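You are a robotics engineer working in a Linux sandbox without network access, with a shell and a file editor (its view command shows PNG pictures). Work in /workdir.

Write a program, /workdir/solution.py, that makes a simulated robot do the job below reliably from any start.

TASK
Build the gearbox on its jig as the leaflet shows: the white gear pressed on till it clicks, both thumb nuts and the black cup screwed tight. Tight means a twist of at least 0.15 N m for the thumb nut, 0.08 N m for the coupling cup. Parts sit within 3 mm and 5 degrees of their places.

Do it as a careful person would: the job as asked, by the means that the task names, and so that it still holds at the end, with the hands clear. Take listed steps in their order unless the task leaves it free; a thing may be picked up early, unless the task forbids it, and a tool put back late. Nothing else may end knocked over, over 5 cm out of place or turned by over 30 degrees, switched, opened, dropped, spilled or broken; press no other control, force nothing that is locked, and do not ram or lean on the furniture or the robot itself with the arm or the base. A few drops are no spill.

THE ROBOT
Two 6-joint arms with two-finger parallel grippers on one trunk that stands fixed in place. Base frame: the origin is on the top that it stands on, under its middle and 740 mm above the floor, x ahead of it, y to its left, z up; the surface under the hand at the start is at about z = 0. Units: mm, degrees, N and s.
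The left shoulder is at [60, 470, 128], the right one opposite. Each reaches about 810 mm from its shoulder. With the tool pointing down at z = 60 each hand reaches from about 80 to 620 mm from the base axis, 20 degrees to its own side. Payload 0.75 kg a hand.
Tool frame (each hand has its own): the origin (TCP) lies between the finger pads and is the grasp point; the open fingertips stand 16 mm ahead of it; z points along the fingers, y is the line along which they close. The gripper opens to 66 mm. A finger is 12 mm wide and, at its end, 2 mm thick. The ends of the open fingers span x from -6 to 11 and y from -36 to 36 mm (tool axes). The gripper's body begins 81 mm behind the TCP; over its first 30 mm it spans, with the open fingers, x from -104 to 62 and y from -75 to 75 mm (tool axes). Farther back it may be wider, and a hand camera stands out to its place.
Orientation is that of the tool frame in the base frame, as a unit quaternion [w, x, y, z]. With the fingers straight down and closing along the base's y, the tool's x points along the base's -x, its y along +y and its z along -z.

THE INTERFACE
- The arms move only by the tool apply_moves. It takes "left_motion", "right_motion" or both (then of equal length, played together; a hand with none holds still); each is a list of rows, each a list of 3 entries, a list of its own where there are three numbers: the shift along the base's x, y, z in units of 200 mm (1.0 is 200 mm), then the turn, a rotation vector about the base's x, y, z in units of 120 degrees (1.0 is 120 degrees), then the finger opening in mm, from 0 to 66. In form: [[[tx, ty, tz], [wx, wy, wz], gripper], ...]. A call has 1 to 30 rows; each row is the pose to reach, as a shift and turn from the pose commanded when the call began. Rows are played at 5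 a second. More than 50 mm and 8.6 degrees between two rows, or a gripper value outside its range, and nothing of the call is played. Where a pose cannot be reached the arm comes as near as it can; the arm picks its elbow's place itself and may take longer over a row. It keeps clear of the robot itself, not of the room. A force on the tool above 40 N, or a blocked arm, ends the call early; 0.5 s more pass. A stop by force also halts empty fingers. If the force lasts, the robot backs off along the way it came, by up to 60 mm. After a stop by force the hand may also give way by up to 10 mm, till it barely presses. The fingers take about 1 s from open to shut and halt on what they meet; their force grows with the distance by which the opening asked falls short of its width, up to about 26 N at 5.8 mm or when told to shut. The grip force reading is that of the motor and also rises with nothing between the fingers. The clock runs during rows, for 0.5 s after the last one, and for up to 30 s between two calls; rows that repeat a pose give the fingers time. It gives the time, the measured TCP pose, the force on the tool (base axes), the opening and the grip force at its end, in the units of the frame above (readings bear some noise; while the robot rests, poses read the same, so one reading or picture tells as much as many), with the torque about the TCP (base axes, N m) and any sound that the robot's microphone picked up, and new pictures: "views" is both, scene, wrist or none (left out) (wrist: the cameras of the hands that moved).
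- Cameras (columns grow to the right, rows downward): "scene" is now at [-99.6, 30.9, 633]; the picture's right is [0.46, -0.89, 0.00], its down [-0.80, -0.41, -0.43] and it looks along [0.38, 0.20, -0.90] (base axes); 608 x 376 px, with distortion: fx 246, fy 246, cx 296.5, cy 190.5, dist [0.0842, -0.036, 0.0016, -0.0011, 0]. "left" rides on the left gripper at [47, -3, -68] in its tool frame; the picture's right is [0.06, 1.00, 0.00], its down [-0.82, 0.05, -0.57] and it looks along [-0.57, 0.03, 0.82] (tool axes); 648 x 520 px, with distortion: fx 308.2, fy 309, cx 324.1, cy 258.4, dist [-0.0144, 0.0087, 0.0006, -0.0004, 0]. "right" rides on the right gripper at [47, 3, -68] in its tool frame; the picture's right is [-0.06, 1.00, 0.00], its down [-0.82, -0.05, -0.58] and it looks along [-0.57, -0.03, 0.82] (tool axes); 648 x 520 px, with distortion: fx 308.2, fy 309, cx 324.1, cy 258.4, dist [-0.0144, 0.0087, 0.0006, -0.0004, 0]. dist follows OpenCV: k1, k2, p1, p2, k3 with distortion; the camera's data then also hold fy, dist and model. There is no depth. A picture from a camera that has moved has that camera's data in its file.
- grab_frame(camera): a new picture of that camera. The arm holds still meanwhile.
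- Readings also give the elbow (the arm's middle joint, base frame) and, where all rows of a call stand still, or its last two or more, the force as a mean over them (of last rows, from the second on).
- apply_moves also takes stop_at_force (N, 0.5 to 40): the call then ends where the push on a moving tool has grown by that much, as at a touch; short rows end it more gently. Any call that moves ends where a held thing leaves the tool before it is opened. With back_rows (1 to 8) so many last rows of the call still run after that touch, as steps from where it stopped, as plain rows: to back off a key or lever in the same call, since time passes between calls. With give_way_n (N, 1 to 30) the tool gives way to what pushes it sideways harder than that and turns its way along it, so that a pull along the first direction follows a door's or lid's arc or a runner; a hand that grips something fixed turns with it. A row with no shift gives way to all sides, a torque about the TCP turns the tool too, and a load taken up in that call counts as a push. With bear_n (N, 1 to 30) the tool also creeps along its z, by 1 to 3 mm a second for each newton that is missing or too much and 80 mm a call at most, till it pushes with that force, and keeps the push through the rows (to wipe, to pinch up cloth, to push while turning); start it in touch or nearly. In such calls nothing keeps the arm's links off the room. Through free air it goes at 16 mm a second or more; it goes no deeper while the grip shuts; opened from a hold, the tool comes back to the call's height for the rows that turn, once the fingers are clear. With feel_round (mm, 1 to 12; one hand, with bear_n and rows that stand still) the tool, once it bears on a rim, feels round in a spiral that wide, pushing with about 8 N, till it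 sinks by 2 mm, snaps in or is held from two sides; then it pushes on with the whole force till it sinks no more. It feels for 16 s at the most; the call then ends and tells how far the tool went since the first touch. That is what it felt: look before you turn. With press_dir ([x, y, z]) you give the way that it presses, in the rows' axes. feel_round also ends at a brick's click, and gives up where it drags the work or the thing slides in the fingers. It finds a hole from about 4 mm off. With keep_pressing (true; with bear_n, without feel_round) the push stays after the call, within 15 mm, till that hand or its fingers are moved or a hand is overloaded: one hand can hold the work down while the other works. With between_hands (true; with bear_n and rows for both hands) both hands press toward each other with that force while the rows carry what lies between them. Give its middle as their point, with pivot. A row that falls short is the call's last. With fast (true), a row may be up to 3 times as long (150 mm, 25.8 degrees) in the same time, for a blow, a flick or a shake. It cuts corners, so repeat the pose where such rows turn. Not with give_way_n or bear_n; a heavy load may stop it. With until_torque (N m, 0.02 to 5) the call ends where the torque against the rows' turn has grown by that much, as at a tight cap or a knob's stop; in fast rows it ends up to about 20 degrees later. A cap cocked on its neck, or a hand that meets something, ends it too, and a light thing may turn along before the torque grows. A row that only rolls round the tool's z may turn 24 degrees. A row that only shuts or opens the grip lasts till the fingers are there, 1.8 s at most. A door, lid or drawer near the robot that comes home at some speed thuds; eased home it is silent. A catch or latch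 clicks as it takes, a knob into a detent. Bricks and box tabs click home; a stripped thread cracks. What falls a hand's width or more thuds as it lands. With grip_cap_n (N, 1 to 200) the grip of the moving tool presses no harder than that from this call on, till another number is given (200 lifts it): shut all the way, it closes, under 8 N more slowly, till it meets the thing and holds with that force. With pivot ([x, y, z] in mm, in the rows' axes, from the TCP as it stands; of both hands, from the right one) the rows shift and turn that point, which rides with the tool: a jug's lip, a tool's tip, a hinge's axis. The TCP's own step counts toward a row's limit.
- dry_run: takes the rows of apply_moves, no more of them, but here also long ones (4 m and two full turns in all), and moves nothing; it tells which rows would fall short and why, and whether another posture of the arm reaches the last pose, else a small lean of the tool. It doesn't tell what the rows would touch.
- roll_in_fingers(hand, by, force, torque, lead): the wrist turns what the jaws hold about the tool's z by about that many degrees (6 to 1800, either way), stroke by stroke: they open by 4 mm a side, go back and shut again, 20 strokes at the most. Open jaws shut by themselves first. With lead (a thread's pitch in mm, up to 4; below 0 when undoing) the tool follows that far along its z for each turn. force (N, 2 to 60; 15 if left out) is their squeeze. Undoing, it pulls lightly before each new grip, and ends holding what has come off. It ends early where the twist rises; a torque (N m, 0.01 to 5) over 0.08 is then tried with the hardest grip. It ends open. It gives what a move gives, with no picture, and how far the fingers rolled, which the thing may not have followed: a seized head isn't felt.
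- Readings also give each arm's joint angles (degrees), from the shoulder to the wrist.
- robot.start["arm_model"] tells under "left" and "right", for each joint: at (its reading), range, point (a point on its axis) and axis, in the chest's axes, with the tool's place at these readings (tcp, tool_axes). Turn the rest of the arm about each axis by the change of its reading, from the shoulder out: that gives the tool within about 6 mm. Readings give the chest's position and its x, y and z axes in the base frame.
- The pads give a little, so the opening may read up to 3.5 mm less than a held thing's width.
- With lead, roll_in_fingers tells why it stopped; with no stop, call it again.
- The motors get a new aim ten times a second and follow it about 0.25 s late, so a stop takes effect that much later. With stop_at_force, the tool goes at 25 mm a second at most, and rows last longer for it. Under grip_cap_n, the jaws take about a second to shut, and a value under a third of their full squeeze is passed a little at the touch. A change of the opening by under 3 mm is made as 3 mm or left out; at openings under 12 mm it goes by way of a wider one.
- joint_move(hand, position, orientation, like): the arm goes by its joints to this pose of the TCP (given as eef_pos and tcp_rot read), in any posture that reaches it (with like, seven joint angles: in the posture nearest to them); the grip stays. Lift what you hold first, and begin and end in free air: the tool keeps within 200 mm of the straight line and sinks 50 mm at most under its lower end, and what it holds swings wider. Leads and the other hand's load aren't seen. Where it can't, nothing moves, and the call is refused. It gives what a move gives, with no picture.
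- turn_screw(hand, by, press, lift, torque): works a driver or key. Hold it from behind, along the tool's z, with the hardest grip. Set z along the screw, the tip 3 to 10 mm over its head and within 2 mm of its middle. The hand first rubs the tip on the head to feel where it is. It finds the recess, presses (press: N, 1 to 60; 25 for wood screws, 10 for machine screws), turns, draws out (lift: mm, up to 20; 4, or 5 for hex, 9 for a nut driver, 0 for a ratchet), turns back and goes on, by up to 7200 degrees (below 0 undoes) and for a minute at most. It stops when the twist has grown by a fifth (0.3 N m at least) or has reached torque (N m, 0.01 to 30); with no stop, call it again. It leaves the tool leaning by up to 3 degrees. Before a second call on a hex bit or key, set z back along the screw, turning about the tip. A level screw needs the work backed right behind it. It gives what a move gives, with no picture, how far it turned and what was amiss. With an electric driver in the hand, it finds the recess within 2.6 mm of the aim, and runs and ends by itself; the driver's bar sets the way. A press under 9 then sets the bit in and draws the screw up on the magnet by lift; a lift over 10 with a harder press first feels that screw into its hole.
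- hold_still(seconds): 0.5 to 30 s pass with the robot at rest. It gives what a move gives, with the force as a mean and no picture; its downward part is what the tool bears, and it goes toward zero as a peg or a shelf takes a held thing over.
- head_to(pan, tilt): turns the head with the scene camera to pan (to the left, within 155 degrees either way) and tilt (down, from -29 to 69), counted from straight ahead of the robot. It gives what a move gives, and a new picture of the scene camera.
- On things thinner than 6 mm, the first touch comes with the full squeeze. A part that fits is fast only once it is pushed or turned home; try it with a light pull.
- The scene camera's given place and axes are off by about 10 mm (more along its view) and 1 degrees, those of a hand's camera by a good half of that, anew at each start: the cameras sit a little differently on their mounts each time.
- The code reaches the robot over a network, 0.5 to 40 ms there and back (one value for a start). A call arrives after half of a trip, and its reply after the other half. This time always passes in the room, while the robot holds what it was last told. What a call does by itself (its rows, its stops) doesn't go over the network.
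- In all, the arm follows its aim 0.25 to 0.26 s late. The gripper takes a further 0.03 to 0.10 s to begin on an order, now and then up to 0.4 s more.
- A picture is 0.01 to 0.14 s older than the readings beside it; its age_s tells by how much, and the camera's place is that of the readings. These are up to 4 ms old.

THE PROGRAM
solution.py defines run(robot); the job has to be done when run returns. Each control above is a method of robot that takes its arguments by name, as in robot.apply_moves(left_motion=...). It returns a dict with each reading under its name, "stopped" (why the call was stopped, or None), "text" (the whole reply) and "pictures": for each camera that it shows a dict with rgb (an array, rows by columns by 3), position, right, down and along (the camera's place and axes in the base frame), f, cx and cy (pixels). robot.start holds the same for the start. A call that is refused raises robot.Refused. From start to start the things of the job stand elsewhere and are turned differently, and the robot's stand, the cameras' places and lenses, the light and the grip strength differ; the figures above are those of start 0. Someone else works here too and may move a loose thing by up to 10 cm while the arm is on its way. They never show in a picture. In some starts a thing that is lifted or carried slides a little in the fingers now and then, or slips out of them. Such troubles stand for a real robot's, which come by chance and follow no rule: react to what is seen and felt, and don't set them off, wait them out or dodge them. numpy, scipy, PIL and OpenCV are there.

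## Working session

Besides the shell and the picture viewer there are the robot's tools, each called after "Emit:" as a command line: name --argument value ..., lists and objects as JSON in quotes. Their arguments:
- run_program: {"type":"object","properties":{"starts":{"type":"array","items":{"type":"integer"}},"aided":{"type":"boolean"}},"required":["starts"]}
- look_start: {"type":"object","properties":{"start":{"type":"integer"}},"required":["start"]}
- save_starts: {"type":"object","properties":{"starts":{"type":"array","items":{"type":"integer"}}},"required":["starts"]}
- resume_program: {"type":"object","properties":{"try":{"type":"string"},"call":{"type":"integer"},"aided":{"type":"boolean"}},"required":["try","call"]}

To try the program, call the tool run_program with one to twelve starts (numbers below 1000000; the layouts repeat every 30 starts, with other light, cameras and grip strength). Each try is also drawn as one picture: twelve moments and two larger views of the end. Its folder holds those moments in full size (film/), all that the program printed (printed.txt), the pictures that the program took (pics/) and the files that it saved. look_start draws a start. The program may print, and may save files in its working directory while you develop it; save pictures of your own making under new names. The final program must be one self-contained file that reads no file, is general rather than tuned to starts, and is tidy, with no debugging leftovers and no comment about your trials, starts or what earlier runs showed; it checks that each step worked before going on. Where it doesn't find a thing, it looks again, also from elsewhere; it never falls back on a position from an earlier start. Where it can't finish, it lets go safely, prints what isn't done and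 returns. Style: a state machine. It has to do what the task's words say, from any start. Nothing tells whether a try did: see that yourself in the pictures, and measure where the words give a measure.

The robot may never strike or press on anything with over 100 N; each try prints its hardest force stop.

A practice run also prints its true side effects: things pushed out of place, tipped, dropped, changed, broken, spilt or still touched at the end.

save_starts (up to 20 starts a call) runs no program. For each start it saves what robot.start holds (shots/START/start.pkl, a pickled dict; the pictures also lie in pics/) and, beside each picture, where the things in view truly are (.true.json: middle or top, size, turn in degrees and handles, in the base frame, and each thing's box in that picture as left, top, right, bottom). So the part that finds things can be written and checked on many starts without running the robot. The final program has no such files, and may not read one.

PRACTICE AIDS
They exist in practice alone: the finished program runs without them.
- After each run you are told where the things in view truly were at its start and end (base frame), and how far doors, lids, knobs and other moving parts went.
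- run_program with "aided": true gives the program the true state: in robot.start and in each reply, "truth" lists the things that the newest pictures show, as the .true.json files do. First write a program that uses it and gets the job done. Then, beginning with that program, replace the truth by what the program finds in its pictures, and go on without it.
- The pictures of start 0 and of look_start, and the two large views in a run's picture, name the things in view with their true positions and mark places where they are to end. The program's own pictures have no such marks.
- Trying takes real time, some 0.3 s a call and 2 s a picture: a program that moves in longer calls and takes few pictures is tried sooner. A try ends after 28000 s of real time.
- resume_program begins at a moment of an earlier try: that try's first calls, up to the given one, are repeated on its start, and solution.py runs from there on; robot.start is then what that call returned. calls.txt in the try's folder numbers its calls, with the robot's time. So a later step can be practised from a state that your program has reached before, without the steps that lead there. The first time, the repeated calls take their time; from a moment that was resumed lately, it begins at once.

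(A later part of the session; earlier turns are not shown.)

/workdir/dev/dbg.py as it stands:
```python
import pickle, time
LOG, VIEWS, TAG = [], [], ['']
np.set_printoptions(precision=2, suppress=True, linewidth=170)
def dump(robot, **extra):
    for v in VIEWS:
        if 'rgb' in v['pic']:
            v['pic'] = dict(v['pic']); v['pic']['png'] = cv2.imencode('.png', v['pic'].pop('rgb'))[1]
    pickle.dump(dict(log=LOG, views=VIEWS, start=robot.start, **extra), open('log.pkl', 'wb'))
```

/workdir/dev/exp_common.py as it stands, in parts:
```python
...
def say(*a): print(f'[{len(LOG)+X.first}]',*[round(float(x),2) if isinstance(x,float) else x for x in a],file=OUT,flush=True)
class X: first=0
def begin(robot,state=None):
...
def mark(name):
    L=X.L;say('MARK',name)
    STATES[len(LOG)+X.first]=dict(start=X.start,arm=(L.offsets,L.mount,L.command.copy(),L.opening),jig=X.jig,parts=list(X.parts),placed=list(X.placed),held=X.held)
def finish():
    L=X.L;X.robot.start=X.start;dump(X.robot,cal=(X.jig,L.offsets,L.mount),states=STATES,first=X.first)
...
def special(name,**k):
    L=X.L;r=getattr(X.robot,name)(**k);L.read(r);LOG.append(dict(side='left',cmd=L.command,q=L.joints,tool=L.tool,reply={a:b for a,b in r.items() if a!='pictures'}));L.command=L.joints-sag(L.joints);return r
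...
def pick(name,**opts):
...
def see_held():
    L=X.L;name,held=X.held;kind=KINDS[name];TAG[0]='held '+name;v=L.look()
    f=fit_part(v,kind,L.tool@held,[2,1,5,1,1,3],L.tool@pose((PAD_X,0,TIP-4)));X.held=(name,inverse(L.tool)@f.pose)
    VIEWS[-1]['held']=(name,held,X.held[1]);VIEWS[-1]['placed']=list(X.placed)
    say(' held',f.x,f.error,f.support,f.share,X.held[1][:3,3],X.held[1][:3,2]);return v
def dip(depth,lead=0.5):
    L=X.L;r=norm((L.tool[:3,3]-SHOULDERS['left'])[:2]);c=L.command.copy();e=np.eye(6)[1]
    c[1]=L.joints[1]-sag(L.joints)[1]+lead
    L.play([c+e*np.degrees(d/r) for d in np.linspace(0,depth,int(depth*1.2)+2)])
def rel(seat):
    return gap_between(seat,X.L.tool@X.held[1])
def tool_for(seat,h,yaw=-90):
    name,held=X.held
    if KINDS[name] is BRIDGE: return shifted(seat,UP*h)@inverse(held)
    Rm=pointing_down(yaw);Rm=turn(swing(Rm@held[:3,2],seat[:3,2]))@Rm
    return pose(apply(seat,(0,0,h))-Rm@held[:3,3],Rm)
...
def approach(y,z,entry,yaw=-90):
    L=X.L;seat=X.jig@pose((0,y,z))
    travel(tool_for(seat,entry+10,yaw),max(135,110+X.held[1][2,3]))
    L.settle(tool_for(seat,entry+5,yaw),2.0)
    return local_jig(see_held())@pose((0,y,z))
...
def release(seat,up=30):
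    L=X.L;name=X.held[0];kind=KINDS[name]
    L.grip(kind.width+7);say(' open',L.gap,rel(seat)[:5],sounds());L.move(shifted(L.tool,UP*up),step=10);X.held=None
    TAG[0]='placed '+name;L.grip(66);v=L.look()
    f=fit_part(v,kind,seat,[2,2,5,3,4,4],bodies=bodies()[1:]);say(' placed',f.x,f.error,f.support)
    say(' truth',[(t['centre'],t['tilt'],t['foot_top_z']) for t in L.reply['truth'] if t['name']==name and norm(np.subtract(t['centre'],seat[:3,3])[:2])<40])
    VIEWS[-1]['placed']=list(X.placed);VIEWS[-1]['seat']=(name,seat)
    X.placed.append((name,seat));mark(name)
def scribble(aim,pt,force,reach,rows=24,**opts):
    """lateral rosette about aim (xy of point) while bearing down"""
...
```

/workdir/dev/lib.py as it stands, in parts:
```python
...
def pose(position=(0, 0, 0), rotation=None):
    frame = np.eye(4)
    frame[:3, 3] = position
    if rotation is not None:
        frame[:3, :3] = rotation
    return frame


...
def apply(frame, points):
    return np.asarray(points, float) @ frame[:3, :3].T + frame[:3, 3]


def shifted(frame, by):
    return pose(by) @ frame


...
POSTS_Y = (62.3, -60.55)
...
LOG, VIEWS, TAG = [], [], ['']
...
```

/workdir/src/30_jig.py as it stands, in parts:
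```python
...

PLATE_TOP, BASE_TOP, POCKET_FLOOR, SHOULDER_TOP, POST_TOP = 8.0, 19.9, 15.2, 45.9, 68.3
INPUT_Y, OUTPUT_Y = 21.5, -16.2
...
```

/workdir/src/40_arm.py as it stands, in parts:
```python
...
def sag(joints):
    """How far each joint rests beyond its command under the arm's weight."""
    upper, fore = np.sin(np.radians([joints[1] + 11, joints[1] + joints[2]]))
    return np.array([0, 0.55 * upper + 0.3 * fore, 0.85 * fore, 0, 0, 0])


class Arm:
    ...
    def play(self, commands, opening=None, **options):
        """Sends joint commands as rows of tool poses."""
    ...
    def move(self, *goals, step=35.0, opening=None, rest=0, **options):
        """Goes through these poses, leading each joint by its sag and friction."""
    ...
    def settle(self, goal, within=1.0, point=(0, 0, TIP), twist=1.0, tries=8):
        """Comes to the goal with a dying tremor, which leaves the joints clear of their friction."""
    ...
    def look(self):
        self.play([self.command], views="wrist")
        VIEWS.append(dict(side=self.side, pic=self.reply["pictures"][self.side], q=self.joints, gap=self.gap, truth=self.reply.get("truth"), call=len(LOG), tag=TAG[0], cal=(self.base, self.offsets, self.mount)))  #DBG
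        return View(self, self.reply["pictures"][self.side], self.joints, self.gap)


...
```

```bash
cd /workdir && cat dev/build.py dev/exp_common.py dev/exp1.py dev/exp_survey.py
```

```text
import sys,glob,re
# usage: build.py [exp file | final]
arg=sys.argv[1] if len(sys.argv)>1 else None
parts=[open(f).read().rstrip('\n') for f in sorted(glob.glob('/workdir/src/*.py'))]
s='\n\n\n'.join(parts)+'\n'
lib=s+'\n'+open('/workdir/dev/dbg.py').read()
open('/workdir/dev/lib.py','w').write(lib)
if arg=='final':
    s=''.join(l for l in s.splitlines(True) if '#DBG' not in l);open('/workdir/solution.py','w').write(s)
elif arg: open('/workdir/solution.py','w').write(lib+'\n'+'\n'.join(open(a).read() for a in sys.argv[1:]))
compile(open('/workdir/solution.py').read(),'solution.py','exec')
KINDS={'sealed bearing':BEARING,'input shaft':INPUT_SHAFT,'geared output shaft':OUTPUT_SHAFT,'bearing bridge':BRIDGE,'gear spacer':SPACER,'thumb nut':NUT,'drive gear':GEAR,'coupling cup':CUP}
OUT=open('out.txt','w');STATES={}
def say(*a): print(f'[{len(LOG)+X.first}]',*[round(float(x),2) if isinstance(x,float) else x for x in a],file=OUT,flush=True)
class X: first=0
def begin(robot,state=None):
    X.robot=robot
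    if state:
        s=pickle.load(open(state[0],'rb'))['states'][state[1]];X.first=state[1]
        class Fake: start=s['start']
        L=X.L=Arm(Fake,'left');L.robot=robot;L.read(robot.start);X.start=s['start']
        L.offsets,L.mount,L.command,L.opening=s['arm'];X.jig,X.parts,X.placed,X.held=s['jig'],s['parts'],s['placed'],s['held'];return
    X.start=robot.start
    L=X.L=Arm(robot,'left');R=Arm(robot,'right');truth=robot.start['truth']
    R.move(shifted(R.tool,[0,0,20]),pose((330,-470,260),pointing_down(0)))
    views=[];TAG[0]='survey'
    for p,yaw,lean in [((330,380,320),-90,0),((320,200,320),-90,0),((400,250,270),0,0)]:
        L.move(pose(p,pointing_down(yaw,lean_toward(yaw,lean))));views.append(L.look())
    f=find_jig(views);cal=Calibration(L,flat_pose(*f.pose[:2,3],heading(f.pose[:3,0])));ok=cal.add_fingers(views);cal.add_sight(f)
    TAG[0]='jig';oks=[]
    for yaw,lean,side,dist in((40,-5,0,220),(0,14,-8,210),(-40,-10,10,215),(-90,8,0,200),(-90,-8,-10,240),(-130,14,8,225),(-170,0,0,215)):
        Rm=pointing_down(yaw,lean_toward(yaw,lean)+lean_toward(yaw+90,side))
        L.move(pose(apply(cal.jig,(0,0,20))-Rm@(L.mount[:3,3]+dist*np.array([-.25,0,.97])),Rm))
        views.append(L.look());oks.append(cal.add_jig(views[-1]))
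    ok=cal.add_fingers(views)
    say('cal',ok,np.array(oks)*1,cal.miss,cal.x)
    s=[t for t in truth if t['name']=='input shaft'][0]['centre'];W=cal.jig@pose((75-s[0],225-s[1],0));X.jig=cal.jig
    X.parts=[(t['name'],W@flat_pose(*t['centre'][:2],t['yaw']+90,t['foot_top_z'][0])) for t in truth if t['name'] in KINDS];X.placed=[];X.held=None
    mark('calibrated')
def mark(name):
    L=X.L;say('MARK',name)
    STATES[len(LOG)+X.first]=dict(start=X.start,arm=(L.offsets,L.mount,L.command.copy(),L.opening),jig=X.jig,parts=list(X.parts),placed=list(X.placed),held=X.held)
def finish():
    L=X.L;X.robot.start=X.start;dump(X.robot,cal=(X.jig,L.offsets,L.mount),states=STATES,first=X.first)
def at_height(T,z):
    T=T.copy();T[2,3]=max(z,T[2,3]);return T
def travel(T,z=135,**k):
    X.L.move(at_height(X.L.tool,z),at_height(T,z),T,**k)
def special(name,**k):
    L=X.L;r=getattr(X.robot,name)(**k);L.read(r);LOG.append(dict(side='left',cmd=L.command,q=L.joints,tool=L.tool,reply={a:b for a,b in r.items() if a!='pictures'}));L.command=L.joints-sag(L.joints);return r
def bodies(): return [(X.jig,JIG_SOLIDS)]+[(P,KINDS[n].solids) for n,P in X.placed]
def pick(name,**opts):
    L=X.L;kind=KINDS[name];i=[k for k,(n,P) in enumerate(X.parts) if n==name][0];P=X.parts.pop(i)[1];p=P[:3,3]
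    opening=min(kind.width+16,66);b=heading(p-SHOULDERS['left'])
    def room(yaw):
        tips=[p+s*(opening/2+3)*direction(yaw+90) for s in(1,-1)]
        return min(min(min(norm((t-Q[:3,3])[:2])-KINDS[n].radius for n,Q in X.parts+[('gear spacer',pose((0,0,0)))]),max(abs(apply(inverse(X.jig),t))[:2]-(38,96)),25) for t in tips)-abs(yaw-b)*.02
    yaw=max(b+np.arange(-90,91,15),key=room)
    if kind is BRIDGE:
        yaw=heading(P[:3,1])+180
        if abs(wrap(yaw-b))>160: yaw+=180
    Rm=pointing_down(yaw);TAG[0]='close '+name
    def grasp(P): return pose(P[:3,3]+UP*kind.tips_at-Rm@(kind.held_at,0,TIP),Rm)
    travel(shifted(grasp(P),UP*(kind.height-kind.tips_at+25)),opening=66)
    f=fit_part(L.look(),kind,P,[4,4,10],bodies=bodies());P=f.pose;G=grasp(P);say('pick',name,p,yaw,f.x,f.support)
    L.move(shifted(G,UP*(kind.height-kind.tips_at+6)),opening=opening,rest=2)
    L.settle(shifted(G,UP*(kind.height-kind.tips_at+4)),2.0)
    if kind.height-kind.tips_at>7: L.move(shifted(G,UP*3),step=8)
    ok=L.settle(G,0.7);say(' settled',ok,gap_between(G,L.tool));before=L.tool
    L.grip(0,**opts);L.grip(0);say(' gap',L.gap,L.reply['left_finger_force'],gap_between(before,L.tool))
    held=inverse(L.tool)@P;held[1,3]=0
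    L.move(shifted(L.tool,UP*25),step=8)
    X.held=(name,held);see_held()
def see_held():
    L=X.L;name,held=X.held;kind=KINDS[name];TAG[0]='held '+name;v=L.look()
    f=fit_part(v,kind,L.tool@held,[2,1,5,1,1,3],L.tool@pose((PAD_X,0,TIP-4)));X.held=(name,inverse(L.tool)@f.pose)
    VIEWS[-1]['held']=(name,held,X.held[1]);VIEWS[-1]['placed']=list(X.placed)
    say(' held',f.x,f.error,f.support,f.share,X.held[1][:3,3],X.held[1][:3,2]);return v
def dip(depth,lead=0.5):
    L=X.L;r=norm((L.tool[:3,3]-SHOULDERS['left'])[:2]);c=L.command.copy();e=np.eye(6)[1]
    c[1]=L.joints[1]-sag(L.joints)[1]+lead
    L.play([c+e*np.degrees(d/r) for d in np.linspace(0,depth,int(depth*1.2)+2)])
def rel(seat):
    return gap_between(seat,X.L.tool@X.held[1])
def tool_for(seat,h,yaw=-90):
    name,held=X.held
    if KINDS[name] is BRIDGE: return shifted(seat,UP*h)@inverse(held)
    Rm=pointing_down(yaw);Rm=turn(swing(Rm@held[:3,2],seat[:3,2]))@Rm
    return pose(apply(seat,(0,0,h))-Rm@held[:3,3],Rm)
def local_jig(v):
    name,held=X.held
    f=Fit(v,jig_outline,nudged(X.jig),[.7,.7,.4,.15,.15,.2],(3,2,1.5),None,JIG_SOLIDS,bodies()[1:]+[(v.tool@held,KINDS[name].solids)])
    say(' jig',f.x,f.error,f.support,f.count);return f.pose
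def approach(y,z,entry,yaw=-90):
    L=X.L;seat=X.jig@pose((0,y,z))
    travel(tool_for(seat,entry+10,yaw),max(135,110+X.held[1][2,3]))
    L.settle(tool_for(seat,entry+5,yaw),2.0)
    return local_jig(see_held())@pose((0,y,z))
def enter(seat,entry,offset=(0,0,0),depth=6,yaw=-90):
    L=X.L;n=len(LOG)
    ok=L.settle(shifted(tool_for(seat,entry+2,yaw),offset),0.3,X.held[1][:3,3],0.25 if 'bridge' in X.held[0] else 1.5)
    say(' over',ok,len(LOG)-n,rel(seat)[:5]-[0,0,entry,0,0],L.force)
    dip(depth);say(' dip ',rel(seat)[:5]-[0,0,entry,0,0],L.force,L.reply['stopped'],sounds())
def sounds():
    t=X.L.reply['text'];return [l for l in t.splitlines() if 'sound' in l.lower() or 'click' in l or 'thud' in l]
def release(seat,up=30):
    L=X.L;name=X.held[0];kind=KINDS[name]
    L.grip(kind.width+7);say(' open',L.gap,rel(seat)[:5],sounds());L.move(shifted(L.tool,UP*up),step=10);X.held=None
    TAG[0]='placed '+name;L.grip(66);v=L.look()
    f=fit_part(v,kind,seat,[2,2,5,3,4,4],bodies=bodies()[1:]);say(' placed',f.x,f.error,f.support)
    say(' truth',[(t['centre'],t['tilt'],t['foot_top_z']) for t in L.reply['truth'] if t['name']==name and norm(np.subtract(t['centre'],seat[:3,3])[:2])<40])
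    VIEWS[-1]['placed']=list(X.placed);VIEWS[-1]['seat']=(name,seat)
    X.placed.append((name,seat));mark(name)
def scribble(aim,pt,force,reach,rows=24,**opts):
    """lateral rosette about aim (xy of point) while bearing down"""
    L=X.L;T=L.tool;T=shifted(T,np.r_[aim[:2]-apply(T,pt)[:2],0]);q=L.joints_for(T)
    J=jacobian(lambda q:apply(L.tool_at(q),pt),q)[1];lever=norm(J[:2],axis=0)
    c=q-sag(q)+L.yielding(q,force,pt)+np.array([0,FRICTION[1],0,0,0,0])*(force>0)
    out=[]
    for k in range(rows):
        s=min(1,(k+1)/(rows*.6));a=k*2*np.pi/5.3;d=np.zeros(6)
        d[0]=np.sin(a)*((reach*s+.8)/lever[0]+FRICTION[0]);d[4]=np.cos(a)*((reach*s+.3)/lever[4]+FRICTION[4]);out.append(c+d)
    L.play([c,c]+out+[c],**opts)
def run(robot):
    try:
        begin(robot);L=X.L
        for y in(OUTPUT_Y,INPUT_Y):
            pick('sealed bearing');seat=approach(y,16,4);mark('hover')
            if y>0:
                for off in[(.6,0,0),(0,1,0),(-1.4,0,0),(0,-2,0)]:
                    enter(seat,4,off);L.move(tool_for(seat,9),step=4);see_held()
            enter(seat,4);release(seat)
        for name,y in(('geared output shaft',OUTPUT_Y),('input shaft',INPUT_Y)):
            pick(name);seat=approach(y,15,9);mark('hover')
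            enter(seat,9);L.move(tool_for(seat,0),step=2);say(' down',rel(seat),L.force);release(seat,40)
        print(L.reply['text'][:1500])
    finally: finish()
SURVEY=[((330,570,320),-90,0),((330,380,320),-90,0),((320,200,320),-90,0),((320,20,270),-90,12),((330,-70,190),-90,22),
        ((400,30,200),0,10),((420,250,270),0,0),((420,480,270),0,0),((230,340,270),-170,0),((200,60,260),-170,0)]
def run(robot):
    L=Arm(robot,'left');R=Arm(robot,'right')
    truth=robot.start['truth']
    try:
        R.move(shifted(R.tool,[0,0,20]),pose((330,-470,260),pointing_down(0)))
        views=[];TAG[0]='survey'
        for p,yaw,lean in SURVEY:
            T=pose(p,pointing_down(yaw,lean_toward(yaw,lean)))
            if not L.reaches(T): print('unreach',p)
            L.move(T);views.append(L.look())
        t0=time.process_time()
        f=find_jig(views);J=flat_pose(*f.pose[:2,3],heading(f.pose[:3,0]))
        cal=Calibration(L,J);ok=cal.add_fingers(views);cal.add_sight(f)
        TAG[0]='jig';oks=[]
        for yaw,lean,side,dist in((-170,0,0,215),(-130,14,8,225),(-90,-8,-10,240),(-90,8,0,200),(-40,-10,10,215),(0,14,-8,210),(40,-5,0,220)):
            Rm=pointing_down(yaw,lean_toward(yaw,lean)+lean_toward(yaw+90,side))
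            L.move(pose(apply(cal.jig,(0,0,20))-Rm@(L.mount[:3,3]+dist*np.array([-.25,0,.97])),Rm))
            oks.append(cal.add_jig(L.look()))
        oks+=[cal.add_jig(v) for v in views if v is not f.view]
        print(ok,np.array(oks)*1,round(cal.miss,2),cal.jig[:2,3],round(heading(cal.jig[:3,0]),2),round(time.process_time()-t0,1))
        s=[t for t in truth if t['name']=='input shaft'][0]['centre'];W=cal.jig@pose((75-s[0],225-s[1],0))
        L.move(shifted(L.tool,[0,0,20]))
        for t in sorted(truth[:12],key=lambda t:t['centre'][1]):
            if not any(k in t['name'] for k in('bearing','shaft','nut','gear ','drive','cup')): continue
            p=apply(W,t['centre']);b=heading(p-SHOULDERS['left']);TAG[0]=t['name']
            lean=lean_toward(0,18) if p[0]>430 else np.zeros(3)
            yaw=b if norm((p-SHOULDERS['left'])[:2])>230 else b+150
            Rm=pointing_down(yaw,lean);T=pose(p-Rm@(10,0,75),Rm)
            if not L.reaches(shifted(T,[0,0,50])) or p[0]>500: continue
            a=L.tool.copy();a[2,3]=135;c=T.copy();c[2,3]=135
            L.move(a,c,T);L.look()
        robot.head_to(pan=150,tilt=-20)
    finally:
        dump(robot,cal=(cal.jig,L.offsets,L.mount) if 'cal' in dir() else None)
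```

```bash
cd /workdir && cat dev/dbg.py dev/data.py dev/show.py dev/showheld.py dev/exp2.py dev/layouts.py dev/mont.py; ls runs; ls runs/009_start23; cat runs/009_start23/out.txt | head -80
```

```text
import pickle, time
LOG, VIEWS, TAG = [], [], ['']
np.set_printoptions(precision=2, suppress=True, linewidth=170)
def dump(robot, **extra):
    for v in VIEWS:
        if 'rgb' in v['pic']:
            v['pic'] = dict(v['pic']); v['pic']['png'] = cv2.imencode('.png', v['pic'].pop('rgb'))[1]
    pickle.dump(dict(log=LOG, views=VIEWS, start=robot.start, **extra), open('log.pkl', 'wb'))
import pickle,glob,sys,os
sys.path.insert(0,'/workdir/dev')
from lib import *
from mont import mont
class FakeRobot:
    def __init__(s,start): s.start=start
def load(path,final=True):
    d=pickle.load(open(path if path.endswith('.pkl') else f'/workdir/runs/{path}/log.pkl','rb'))
    arms={}
    for side in('left','right'):
        arms[side]=Arm(FakeRobot(d['start']),side)
    if d.get('cal') is not None:
        d['jig'],arms['left'].offsets,arms['left'].mount=d['cal']
    vs=[]
    for v in d['views']:
        p=dict(v['pic']);p['rgb']=cv2.imdecode(p['png'],1)
        arm=arms[v['side']]
        if not final or v['side']=='right':
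            arm=Arm(FakeRobot(d['start']),v['side']);arm.base,arm.offsets,arm.mount=v['cal']
        w=View(arm,p,v['q'],v['gap']);w.tag=v['tag'];w.truth=v['truth'];w.call=v['call'];w.extra=v
        vs.append(w)
    d['V']=vs;d['arms']=arms
    tr=d['start'].get('truth')
    if tr and 'jig' in d:
        s=[t for t in tr if t['name']=='input shaft'][0]['centre'];d['W']=d['jig']@pose((75-s[0],225-s[1],0))
    return d
def bgr(v): return v.rgb[...,::-1].copy()
KINDS={'sealed bearing':BEARING,'input shaft':INPUT_SHAFT,'geared output shaft':OUTPUT_SHAFT,'bearing bridge':BRIDGE,'gear spacer':SPACER,'thumb nut':NUT,'drive gear':GEAR,'coupling cup':CUP}
def draw(v,o,P,half=60,sc=4,hits=None,c=None):
    px=v.project(apply(P,o[:,:3]));c=(px.min(0)+px.max(0))/2 if c is None else c
    M=np.array([[sc,0,half*sc-c[0]*sc],[0,sc,half*sc-c[1]*sc]]);im=cv2.warpAffine(bgr(v),M,(int(2*half*sc),)*2,flags=cv2.INTER_CUBIC)
    for k,q in enumerate(px): cv2.circle(im,tuple(np.round((M@[*q,1])*8).astype(int)),8,(0,255,0) if hits is None or hits[k] else (0,0,255),-1,cv2.LINE_AA,3)
    return im[::-1,::-1].copy()
def drawfit(f,half=60,sc=3): return draw(f.view,f.outline,f.pose,half,sc,f.hits)
import sys;sys.path.insert(0,'dev')
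from data import *
# show.py run cols scale [crop x0,y0,x1,y1 or -] idx/tags...
d=load(sys.argv[1]);cols=int(sys.argv[2]);sc=float(sys.argv[3]);ims=[];lab=[]
for k,v in enumerate(d['V']):
    if any((a.isdigit() and int(a)==v.call+d.get('first',0)) or (not a.isdigit() and a in v.tag) for a in sys.argv[5:]):
        im=bgr(v)
        if sys.argv[4]!='-': x0,y0,x1,y1=map(int,sys.argv[4].split(','));im=im[y0:y1,x0:x1]
        ims.append(cv2.resize(im[::-1,::-1],None,fx=sc,fy=sc,interpolation=cv2.INTER_AREA if sc<1 else cv2.INTER_CUBIC));lab.append(f"{v.call+d.get('first',0)} {v.tag}")
mont(ims,cols,'v/a.png',lab)
import sys;sys.path.insert(0,'dev')
from data import *
d=load(sys.argv[1]);ims=[];lab=[];size=int(sys.argv[3])
for v in d['V']:
    c=v.call+d.get('first',0)
    if 'held' in v.extra and str(c) in sys.argv[4:]:
        n,h0,h=v.extra['held'];k=KINDS[n];P=v.tool@h;o=k.outline(apply(inverse(P),v.camera[:3,3]));o=o[v.sees(apply(P,o[:,:3]),[(P,k.solids)])]
        half=np.ptp(v.project(apply(P,o[:,:3])),axis=0).max()/2+14
        ims.append(draw(v,o,P,half,size/2/half));lab.append(c)
mont(ims,int(sys.argv[2]),'v/a.png',lab)
def run(robot):
    try:
        begin(robot,('/workdir/runs/009_start23/log.pkl',127));L=X.L
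        seat=local_jig(see_held())@pose((-.7,OUTPUT_Y+.7,15))
        for k,(x,y) in enumerate([(1.5,0),(0,1.5),(-1.5,0),(0,-1.5)]*3):
            pt=X.held[1][:3,3];aim=seat[:3,3]+(x,y,0);n=len(LOG)
            L.settle(shifted(tool_for(seat,12),(x,y,0)),0.8,pt,2);a=rel(seat)[:3];n=len(LOG)-n
            dip(3);b=rel(seat)[:3];say(k//4,(x,y),n,a,b,L.force)
            for i in range(3):
                if k<4: scribble(aim,pt,2.5,1.5+i*.5)
                elif k<8: scribble(aim,pt,0,1.5+i*.5,bear_n=1);L.command=L.joints-sag(L.joints)
                else:
                    L.play([L.command]*2,bear_n=3,feel_round=3);L.command=L.joints-sag(L.joints);say([l for l in L.reply['text'].splitlines() if ': [' not in l and not l.startswith(('left_','right_'))])
                say('   ',rel(seat)[:5],L.force)
                if rel(seat)[2]<7: break
            L.settle(L.tool,3);L.move(shifted(L.tool,UP*(15-rel(seat)[2])),step=3);see_held()
    finally: finish()
import sys,json;sys.path.insert(0,'/workdir/dev')
from data import *
SH={'sealed bearing':'b','input shaft':'in','geared output shaft':'out','bearing bridge':'BR','gear spacer':'sp','thumb nut':'nut','drive gear':'gear','coupling cup':'cup'}
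def layout(i):
    T={}
    for f in glob.glob(f'/workdir/shots/{i}/**/*.true.json',recursive=True):
        j=json.load(open(f));j=j['things'] if isinstance(j,dict) else j
        for t in j: T[(t['name'],tuple(t['centre']))]=t
    return list(T.values())
if __name__=='__main__':
  for i in range(30):
    T=[t for t in layout(i) if t['name'] in SH]
    s=[t for t in T if t['name']=='input shaft'][0]['centre']
    print(i,len(T),int(s[1]-225),[(SH[t['name']],int(t['centre'][0]),int(t['centre'][1]),int(r),int(norm(np.subtract(t['centre'][:2],(60,-470))))) for t in T for r in[norm(np.subtract(t['centre'][:2],(60,470)))] if r>585 or r<185])
import sys,cv2,numpy as np
def mont(ims,cols,out='v/a.png',labels=None):
    h=max(i.shape[0] for i in ims);w=max(i.shape[1] for i in ims)
    rows=-(-len(ims)//cols);g=np.zeros((rows*h,cols*w,3),np.uint8)
    for k,i in enumerate(ims):
        if i.ndim==2:i=cv2.cvtColor(i,cv2.COLOR_GRAY2BGR)
        g[k//cols*h:k//cols*h+i.shape[0],k%cols*w:k%cols*w+i.shape[1]]=i
        if labels: 
            cv2.putText(g,str(labels[k]),(k%cols*w+3,k//cols*h+14),0,.45,(0,0,0),3);cv2.putText(g,str(labels[k]),(k%cols*w+3,k//cols*h+14),0,.45,(0,255,255),1)
    cv2.imwrite(out,g)
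if __name__=='__main__':
    import argparse,os
    a=argparse.ArgumentParser();a.add_argument('f',nargs='+');a.add_argument('-c',type=int,default=2);a.add_argument('-r',action='store_true');a.add_argument('-s',type=float,default=1);a.add_argument('-b',default=None);a.add_argument('-o',default='v/a.png')
    a=a.parse_args();ims=[]
    for f in a.f:
        i=cv2.imread(f)
        if a.b: x0,y0,x1,y1=map(int,a.b.split(','));i=i[y0:y1,x0:x1]
        if a.r:i=i[::-1,::-1]
        ims.append(cv2.resize(i,None,fx=a.s,fy=a.s,interpolation=cv2.INTER_CUBIC if a.s>1 else cv2.INTER_AREA))
    mont(ims,a.c,a.o,[os.path.basename(f)[:-4] for f in a.f])
002_start1
004_start0
005_start0
005_start10
005_start3
005_start7
006_start0
007_start11
007_start12
007_start13
007_start15
007_start16
007_start2
007_start21
007_start28
007_start4
007_start5
007_start8
007_start9
008_start0
008_start1
008_start3
009_start23
010_start23
011_start23
012_start23
013_start0
013_start23
014_start23
015_start23
calls.txt
film
film.png
log.pkl
out.txt
pics
printed.txt
solution.py
[21] cal True [1 1 1 1 1 1 1] 0.22 [ -0.13   0.36   0.62   2.32   0.22  -2.82  -2.42   8.61   0.34  -0.21  -0.35 -24.15   8.28   0.35]
[21] MARK calibrated
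[24] pick sealed bearing [437.58  99.71   0.  ] -44.44 [ 0.85  0.57 -0.  ] 0.96
[28]  settled True [-0.34  0.23  0.01  0.12  0.09 -0.03]
[30]  gap 24.9 28.0 [ 0.08  0.01 -0.   -0.01  0.02  0.01]
[32]  held [-0.14  0.03  0.    0.19  0.14 -1.81] [0.18 0.04 5.   0.29 0.63 0.68] 0.73 1.0 [ 2.25  0.01 18.19] [ 0.03  0.   -1.  ]
[35]  held [ 0.68 -0.28 -0.   -1.72  0.39 -0.23] [0.16 0.04 5.   0.26 0.63 0.75] 0.76 1.0 [ 2.9  -0.32 16.47] [ 0.04  0.01 -1.  ]
[35]  jig [ 0.07  0.28  0.6  -0.08  0.11 -0.02] [0.03 0.06 0.07 0.08 0.08 0.05] 0.86 168
[35] MARK hover
[42]  over True 7 [-0.2  -0.07  1.78  0.43  0.59] [-1.   1.  -1.2]
[43]  dip  [-0.64  0.47 -0.82  0.94  0.49] [-5.4  4.3 12.8] None []
[44]  open 33.2 [-0.73  0.07  3.25  0.83  0.52] []
[47]  placed [-0.28  1.17 -0.    0.28  1.6  -0.4 ] [0.16 0.34 5.   0.55 1.16 1.19] 0.99
[47]  truth [([335.0, 254.0, 20.0], 0, [16.0, 24.0])]
[47] MARK sealed bearing
[49] pick sealed bearing [297.01 472.49   0.  ] -44.4 [-1.79  0.33  0.  ] 0.96
[54]  settled True [ 0.41 -0.    0.33 -0.07  0.17  0.11]
[56]  gap 25.1 28.2 [-0.21 -0.14  0.13  0.14  0.15  0.18]
[58]  held [-0.84 -0.02  0.    1.03 -0.2  -1.55] [0.18 0.05 5.   0.29 0.65 0.7 ] 0.72 1.0 [ 2.13 -0.   19.51] [ 0.03 -0.01 -1.  ]
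[62]  held [-0.   -0.05 -0.   -0.53  0.09 -3.01] [0.2  0.06 5.   0.36 0.74 0.89] 0.84 1.0 [ 1.71 -0.06 18.92] [ 0.08 -0.   -1.  ]
[62]  jig [-0.05 -0.16  0.57 -0.39  0.01 -0.01] [0.03 0.04 0.06 0.04 0.04 0.03] 0.78 181
[62] MARK hover
[67]  over True 5 [0.72 0.2  1.95 0.1  0.2 ] [-3.3  1.8 -0.3]
[68]  dip  [-0.16  0.4  -2.62  0.54  0.63] [-2.6  1.3  5.9] None []
[70]  held [ 0.46 -0.15 -0.   -0.86  0.39  1.72] [0.17 0.04 5.   0.3  0.66 0.74] 0.78 1.0 [ 2.39 -0.26 18.1 ] [ 0.05  0.   -1.  ]
[76]  over True 6 [-0.16  1.11  1.8   0.21  0.38] [-0.7 -0.6 -1.7]
[77]  dip  [-0.52  0.62 -2.09  0.58  0.63] [-6.2  4.1  4.5] None []
[79]  held [ 0.06  0.03 -0.   -0.26  0.06  3.1 ] [0.17 0.04 5.   0.28 0.62 0.64] 0.78 1.0 [ 2.8  -0.24 17.86] [ 0.  0. -1.]
[83]  over True 4 [-1.57  0.13  2.24 -0.02  0.08] [-0.9  0.2 -3.4]
[84]  dip  [-0.84  0.78 -0.7   0.21  0.15] [-3.2  3.7  2.9] None []
[86]  held [ 0.04 -0.01 -0.   -0.09  0.14  0.12] [0.17 0.04 5.   0.28 0.61 0.68] 0.75 1.0 [ 2.86 -0.26 17.77] [-0.    0.01 -1.  ]
[93]  over True 7 [-0.14 -2.01  2.   -0.05  0.29] [-1.4  1.1 -4. ]
[94]  dip  [ 0.09 -1.73  0.08  0.25  0.45] [-6.   4.8  7.5] None []
[96]  held [-0.58  0.23  0.    1.26 -0.2  -3.28] [0.18 0.05 5.   0.28 0.72 0.97] 0.69 1.0 [ 1.93 -0.01 19.01] [ 0.06  0.   -1.  ]
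[108]  over False 12 [-0.23  0.08  2.24  0.02  0.27] [ 0.7  0.  -0.1]
[109]  dip  [-0.39  0.29 -2.25  0.48  0.67] [-4.9  4.2  4.8] None []
[110]  open 32.1 [-2.56  0.34  0.98  0.95  1.08] []
[113]  placed [-0.59  0.98 -0.    0.33  0.47  1.52] [0.17 0.31 5.   0.49 1.23 1.28] 0.98
[113]  truth [([335.0, 254.0, 20.0], 0, [16.0, 24.0]), ([335.0, 292.0, 20.0], 0, [16.0, 24.0])]
[113] MARK sealed bearing
[115] pick geared output shaft [317.83 584.52   0.  ] 23.95 [-1.24  0.1   2.8 ] 0.83
[119]  settled True [-0.01  0.19 -0.37 -0.03  0.07  0.15]
[121]  gap 8.7 28.6 [ 0.39  0.11  0.09  0.07 -0.12 -0.02]
[123]  held [ 0.6  -0.1   0.06 -1.38  0.1  -1.09] [0.08 0.05 0.13 0.12 0.14 0.19] 0.68 0.67 [ 3.39 -0.16 48.84] [ 0.02  0.   -1.  ]
[127]  held [ 0.05 -0.07  0.26 -0.   -0.25 -0.09] [0.07 0.05 0.14 0.13 0.15 0.16] 0.59 0.66 [ 3.38 -0.07 48.83] [ 0.02 -0.   -1.  ]
[127]  jig [-0.06  0.15  0.13 -0.07  0.1   0.  ] [0.04 0.07 0.09 0.12 0.1  0.08] 0.83 121
[127] MARK hover
[129]  over True 2 [-0.11 -0.02  2.46  0.07  0.14] [-4.7  3.8 -2.8]
[130]  dip  [ 1.   -1.33  1.9  -0.15  0.22] [-4.9  3.4 12. ] None []
[131]  down [  2.85  -4.58   8.31  -1.33   0.63 125.05] [ 0.8 -1.7 22.5]
[132]  open 16.9 [ 3.17 -4.77  8.6  -1.45  0.58] []
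[135]  placed [-0.59 -1.48  0.44  4.4  -1.01 -3.08] [0.22 0.26 0.3  0.56 0.39 0.34] 0.13
[135]  truth [([327.0, 263.0, 47.0], 28, [7.0, 88.0])]
[135] MARK geared output shaft
[137] pick input shaft [400.97 496.65   5.  ] 4.47 [-1.46  0.21  7.57] 0.91
[146]  settled True [ 0.03  0.24  0.33  0.24 -0.22 -0.36]
[148]  gap 8.6 28.0 [ 0.09 -0.01  0.21 -0.04  0.07  0.02]
[150]  held [-0.17 -0.2  -0.38  0.23  0.22  0.17] [0.18 0.06 0.68 0.29 0.12 0.23] 0.81 0.75 [ 3.27 -0.37 58.25] [-0.01  0.01 -1.  ]
[153]  held [-1.51  0.2   0.7   0.62 -0.66  1.03] [0.21 0.1  0.58 0.29 0.19 0.23] 0.5 0.74 [ 2.6   0.36 58.86] [-0.02 -0.   -1.  ]
[153]  jig [-0.18 -0.08  0.13 -0.22  0.01 -0.02] [0.04 0.07 0.09 0.07 0.06 0.05] 0.86 168
[153] MARK hover
[156]  over True 3 [ 0.13  0.26  2.2   0.05 -0.03] [ 0.3 -0.2 -3.5]
[157]  dip  [-0.03 -0.21 -0.54 -0.09  0.19] [-4.7  3.2  8.9] None []
[158]  down [  1.22  -6.22   6.34  -0.29  -1.25 -78.68] [ 3.  -4.3 16. ]
[159]  open 16.5 [ 1.56 -6.47  6.62 -0.24 -1.4 ] []
[162]  placed [ 1.28 -2.25  3.97 -1.04 -0.59 -0.05] [0.19 0.29 0.54 1.15 0.29 0.19] 0.56
[162]  truth [([335.0, 289.0, 61.0], 8, [22.0, 100.0])]
[162] MARK input shaft
```

View /workdir/start0/pics/000_scene.png

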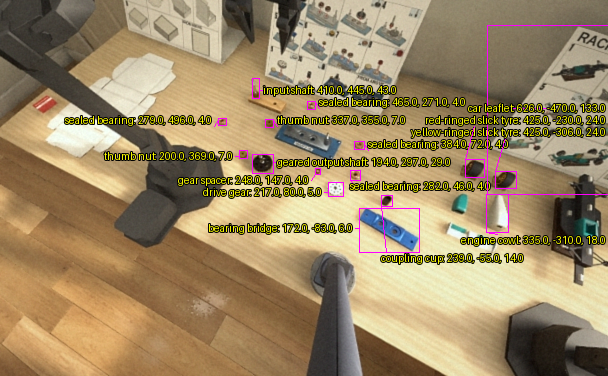

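View /workdir/start0/pics/000_left.png

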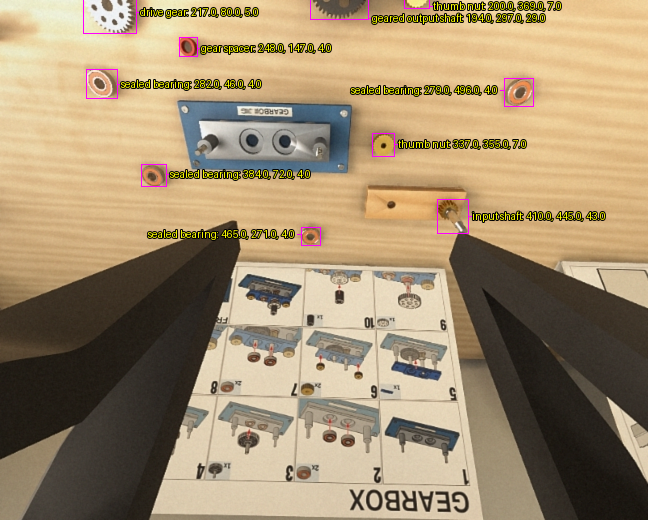

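```bash
cd /workdir && sed -i 's/POCKET_FLOOR, SHOULDER_TOP, POST_TOP = 8.0, 19.9, 15.2/POCKET_FLOOR, SHOULDER_TOP, POST_TOP = 8.0, 19.9, 16.0/' src/30_jig.py && cat >> dev/exp_common.py <<'EOF'
def told(): return [l for l in X.L.reply['text'].splitlines() if ': [' not in l and not l.startswith(('left_','right_','time'))]
def seek(seat,entry,deep,yaw=-90,off=(0,0,0),twist=2,within=.7):
    L=X.L;pt=X.held[1][:3,3];n=len(LOG)
    ok=L.settle(shifted(tool_for(seat,entry+2.5,yaw),off),within,pt,twist);say(' over',ok,len(LOG)-n,rel(seat),L.force)
    dip(3.5);say(' dip ',rel(seat),L.force)
    for i in range(4):
        if rel(seat)[2]<deep: return True
        inside=rel(seat)[2]<entry-1.5
        scribble(apply(L.tool,pt) if inside else seat[:3,3]+off,pt,0,0 if inside else 1+i*.6,12 if inside else 24,bear_n=1);L.command=L.joints-sag(L.joints)
        say(' scr ',inside,rel(seat),L.force,told())
    return rel(seat)[2]<deep
EOF
cat > dev/exp4.py <<'EOF'
def run(robot):
    try:
        begin(robot,('/workdir/runs/009_start23/log.pkl',113));L=X.L
        for name,y in(('geared output shaft',OUTPUT_Y),('input shaft',INPUT_Y)):
            pick(name);seat=approach(y+.5,15,9 if y<0 else 12.5);mark('hover')
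            if y>0:
                L.settle(shifted(tool_for(seat,14),(0,1,0)),1,X.held[1][:3,3],2)
            seek(seat,9,3,off=(-.4,0,0));release(seat,40)
        pick('bearing bridge');seat=approach(.85,46,45);mark('hover')
    finally: finish()
EOF
python dev/build.py dev/exp_common.py dev/exp4.py
```

```text
(no output)
```

Emit:
resume_program --try "009_start23" --call 113 --aided true

```text
start 23: the program ran to its end; ended at 344 s after 69 calls; force stops 0; side effects: gb bridge is still touched; picture: runs/016_start23/film.png
truly, at the start (base frame, mm): sealed bearing middle [446.0, 98.0, 4.0], turned 91.0 degrees; sealed bearing middle [306.0, 471.0, 4.0], turned -13.0 degrees; sealed bearing middle [318.0, 424.0, 4.0], turned 6.0 degrees; sealed bearing middle [412.0, 181.0, 4.0], turned -100.0 degrees; input shaft middle [410.0, 495.0, 43.0], turned -90.0 degrees; geared output shaft middle [327.0, 583.0, 29.0], turned 146.0 degrees; bearing bridge middle [185.0, 107.0, 6.0], turned -126.0 degrees; gear spacer middle [449.0, 246.0, 4.0], turned -157.0 degrees; thumb nut middle [407.0, 253.0, 7.0], turned -98.0 degrees; thumb nut middle [407.0, 33.0, 7.0], turned 109.0 degrees; drive gear middle [217.0, 274.0, 5.0], turned -17.0 degrees; coupling cup middle [378.0, 133.0, 14.0], turned -24.0 degrees; car leaflet middle [626.0, -420.0, 133.0], turned -90.0 degrees; yellow-ringed slick tyre middle [425.0, -256.0, 24.0], turned -90.0 degrees; engine cowl middle [335.0, -260.0, 18.0], turned -90.0 degrees; gearbox leaflet middle [611.0, 301.0, 133.0], turned -92.0 degrees
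truly, at the end (base frame, mm): sealed bearing middle [335.0, 254.0, 20.0], turned 56.0 degrees; sealed bearing middle [318.0, 424.0, 4.0], turned 6.0 degrees; sealed bearing middle [412.0, 181.0, 4.0], turned -100.0 degrees; input shaft middle [335.0, 292.0, 51.0], turned 173.0 degrees; geared output shaft middle [335.0, 255.0, 42.0], turned 38.0 degrees; bearing bridge middle [335.0, 270.0, 102.0], turned -90.0 degrees; gear spacer middle [449.0, 246.0, 4.0], turned -157.0 degrees; thumb nut middle [407.0, 253.0, 7.0], turned -98.0 degrees; thumb nut middle [407.0, 33.0, 7.0], turned 109.0 degrees; drive gear middle [217.0, 274.0, 5.0], turned -17.0 degrees; coupling cup middle [378.0, 133.0, 14.0], turned -24.0 degrees; gearbox leaflet middle [611.0, 301.0, 133.0], turned -92.0 degrees; engine cowl middle [335.0, -260.0, 18.0], turned -90.0 degrees; yellow-ringed slick tyre middle [425.0, -256.0, 24.0], turned -90.0 degrees; car leaflet middle [626.0, -420.0, 133.0], turned -90.0 degrees; front aerofoil middle [239.0, -215.0, 8.0], turned -90.0 degrees
truly, parts that move: spares box right back ear turns from 90 (shut) to 0 (open) degrees: 0 at the start, 0 to 0 on the way, 0 at the end; spares box right lid wing turns from 90 (shut) to 0 (open) degrees: 0 at the start, 0 to 0 on the way, 0 at the end; spares box right side turns from 90 (shut) to 0 (open) degrees: 0 at the start, 0 to 0 on the way, 0 at the end; spares box lid turns from 90 (shut) to 0 (open) degrees: 0 at the start, 0 to 0 on the way, 0 at the end
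```

```bash
cd /workdir && cat runs/016_start23/out.txt; python dev/show.py 016_start23 3 0.7 - placed held; tail -3 runs/016_start23/calls.txt | cut -c1-200
```

```text
[115] pick geared output shaft [317.83 584.52   0.  ] 23.95 [-1.34 -0.26  2.78] 0.96
[122]  settled True [ 0.    0.63 -0.38 -0.1  -0.06  0.14]
[124]  gap 8.7 28.2 [ 0.    0.    0.09  0.   -0.01  0.  ]
[126]  held [ 0.32  0.02  0.16 -0.82  0.31 -0.42] [0.06 0.03 0.09 0.1  0.11 0.15] 0.96 0.68 [ 3.31 -0.19 49.39] [ 0.01  0.   -1.  ]
[130]  held [ 0.02 -0.02  0.1  -0.01 -0.09 -0.02] [0.06 0.03 0.11 0.11 0.09 0.14] 0.74 0.68 [ 3.31 -0.15 49.38] [ 0.01  0.   -1.  ]
[130]  jig [-0.02  0.03  0.36 -0.07  0.06  0.02] [0.04 0.08 0.09 0.13 0.1  0.08] 0.8 123
[130] MARK hover
[133]  over True 3 [ -0.28   0.19  11.21  -0.     0.17 124.7 ] [ 4.4 -2.8 -3. ]
[134]  dip  [ -0.72  -0.08   9.35   0.29   0.25 124.74] [-4.   2.6  0.1]
[135]  scr  False [  0.78  -3.08   5.58  -0.64   0.7  125.  ] [0.  0.2 4.3] []
[136]  scr  True [  0.58  -2.87   2.    -0.68   0.51 124.82] [-3.2  1.4  2. ] []
[137]  open 16.9 [ 2.02 -4.09  1.84 -1.15  0.62] []
[140]  placed [ 0.34  0.51 -0.48 -1.   -0.38 -0.08] [0.07 0.08 0.08 0.15 0.11 0.11] 0.82
[140]  truth [([335.0, 255.0, 42.0], 0, [13.0, 70.0])]
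[140] MARK geared output shaft
[142] pick input shaft [400.97 496.65   5.  ] 4.47 [-1.29  0.24  7.28] 0.89
[148]  settled True [-0.25  0.08  0.08  0.04  0.13 -0.1 ]
[150]  gap 8.6 28.6 [ 0.01  0.    0.01 -0.    0.02 -0.  ]
[152]  held [ 0.39 -0.1  -0.81 -0.15  0.28 -0.7 ] [0.17 0.05 0.62 0.27 0.11 0.22] 0.75 0.76 [ 2.45 -0.33 57.43] [ 0.01  0.01 -1.  ]
[155]  held [-0.02 -0.01 -0.23  0.03 -0.06 -0.  ] [0.18 0.06 0.42 0.28 0.11 0.2 ] 0.76 0.76 [ 2.43 -0.29 57.47] [ 0.01  0.   -1.  ]
[155]  jig [-0.12  0.08  0.21 -0.22  0.06  0.02] [0.04 0.06 0.09 0.07 0.06 0.04] 0.92 175
[155] MARK hover
[161]  over True 3 [ -0.1    0.2   11.66  -0.14  -0.26 -88.02] [ 0.7 -0.7 -3.5]
[162]  dip  [ -0.75   0.78   8.77  -0.25   0.27 -88.23] [-3.4  1.6  3.1]
[163]  scr  False [  0.72  -0.84   4.15  -0.27  -0.34 -88.09] [-0.9  1.1  3.1] []
[164]  scr  True [  0.46  -1.01  -0.8   -0.14  -0.27 -88.19] [ 0.7 -0.5  3.5] []
[165]  open 16.5 [ 1.15 -1.11 -0.92  0.   -0.41] []
[168]  placed [ 0.18  0.48  0.64  0.26 -0.17 -0.  ] [0.13 0.16 0.39 0.66 0.2  0.13] 0.76
[168]  truth [([335.0, 292.0, 51.0], 0, [13.0, 89.0])]
[168] MARK input shaft
[170] pick bearing bridge [176.57 108.3    0.  ] 234.09 [ 1.43 -0.48  0.24] 0.41
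[175]  settled True [ 0.25 -0.44 -0.56 -0.13 -0.04  0.04]
[177]  gap 37.8 27.9 [ 0.31  0.22  0.08  0.03 -0.14  0.07]
[179]  held [ 0.41 -0.09 -0.42 -2.08 -0.23 -0.65] [0.03 0.02 0.04 0.06 0.29 0.06] 0.75 0.84 [ 3.18 -0.06 15.44] [ 0.01 -0.   -1.  ]
[182]  held [-0.01 -0.04 -0.06  0.    0.13  0.  ] [0.03 0.02 0.03 0.06 0.3  0.06] 0.74 0.84 [ 3.17 -0.12 15.44] [ 0.01  0.   -1.  ]
[182]  jig [-0.62 -0.    0.04 -0.   -0.   -0.01] [0.15 0.7  0.4  0.15 0.15 0.12] 0.59 22
[182] MARK hover
180 340.9 s apply_moves
181 343.1 s apply_moves
182 343.8 s apply_moves
```

View /workdir/v/a.png

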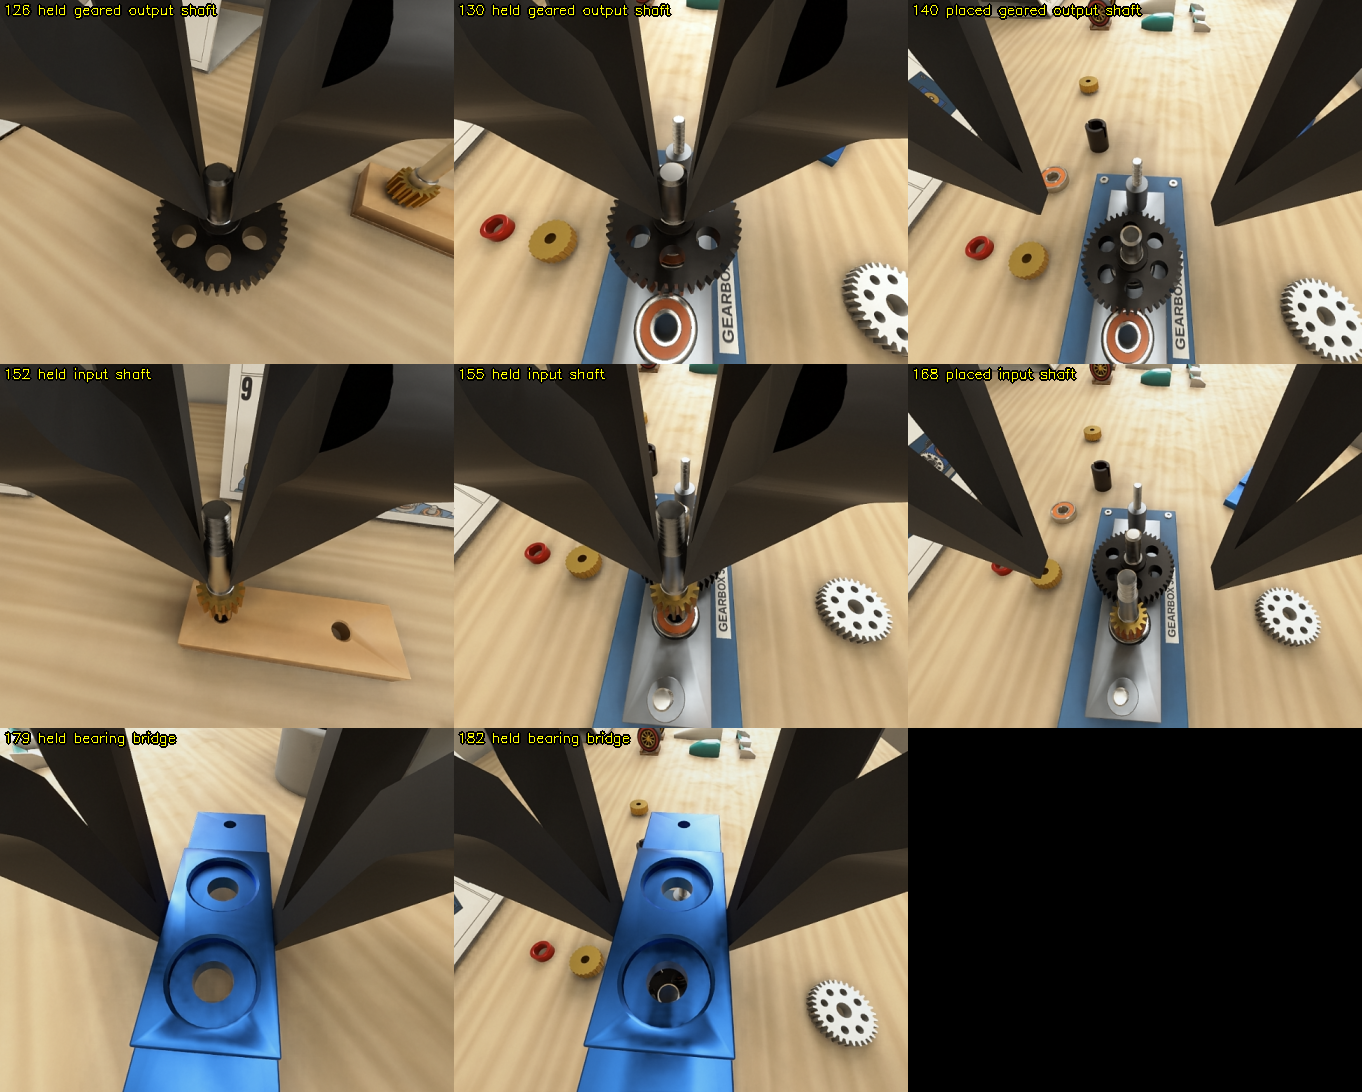

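```bash
cd /workdir && cat > dev/exp4.py <<'EOF'
def run(robot):
    try:
        begin(robot,('/workdir/runs/016_start23/log.pkl',182));L=X.L
        X.placed=[(n,P if 'shaft' not in n else shifted(P,(0,0,-2))) for n,P in X.placed]
        seat=X.jig@pose((0,1.2,46));pt=X.held[1][:3,3]
        L.settle(tool_for(seat,46),1,pt,1);say(rel(seat))
        L.move(tool_for(seat,30),step=4);say(rel(seat),L.force);L.settle(tool_for(seat,29),.8,pt,.7);say(rel(seat));see_held()
        seek(seat,22.3,12,twist=.4,within=.6);see_held();release(seat,55)
        pick('thumb nut');seat=approach(POSTS_Y[1]+.3,54,14.3);mark('hover')
        L.settle(tool_for(seat,16.5),.6,X.held[1][:3,3],3);say(rel(seat));dip(3.5);say(rel(seat),L.force);see_held()
        L.play([L.command]*2,bear_n=3,feel_round=3);L.command=L.joints-sag(L.joints);say(rel(seat),L.force,told());see_held();mark('nut on')
        special('roll_in_fingers',hand='left',by=720,lead=1.0,torque=.2);say(rel(seat),L.force,L.gap,told());L.look();say([t for t in L.reply['truth'] if 'nut' in t['name']])
    finally: finish()
EOF
python dev/build.py dev/exp_common.py dev/exp4.py
```

```text
(no output)
```

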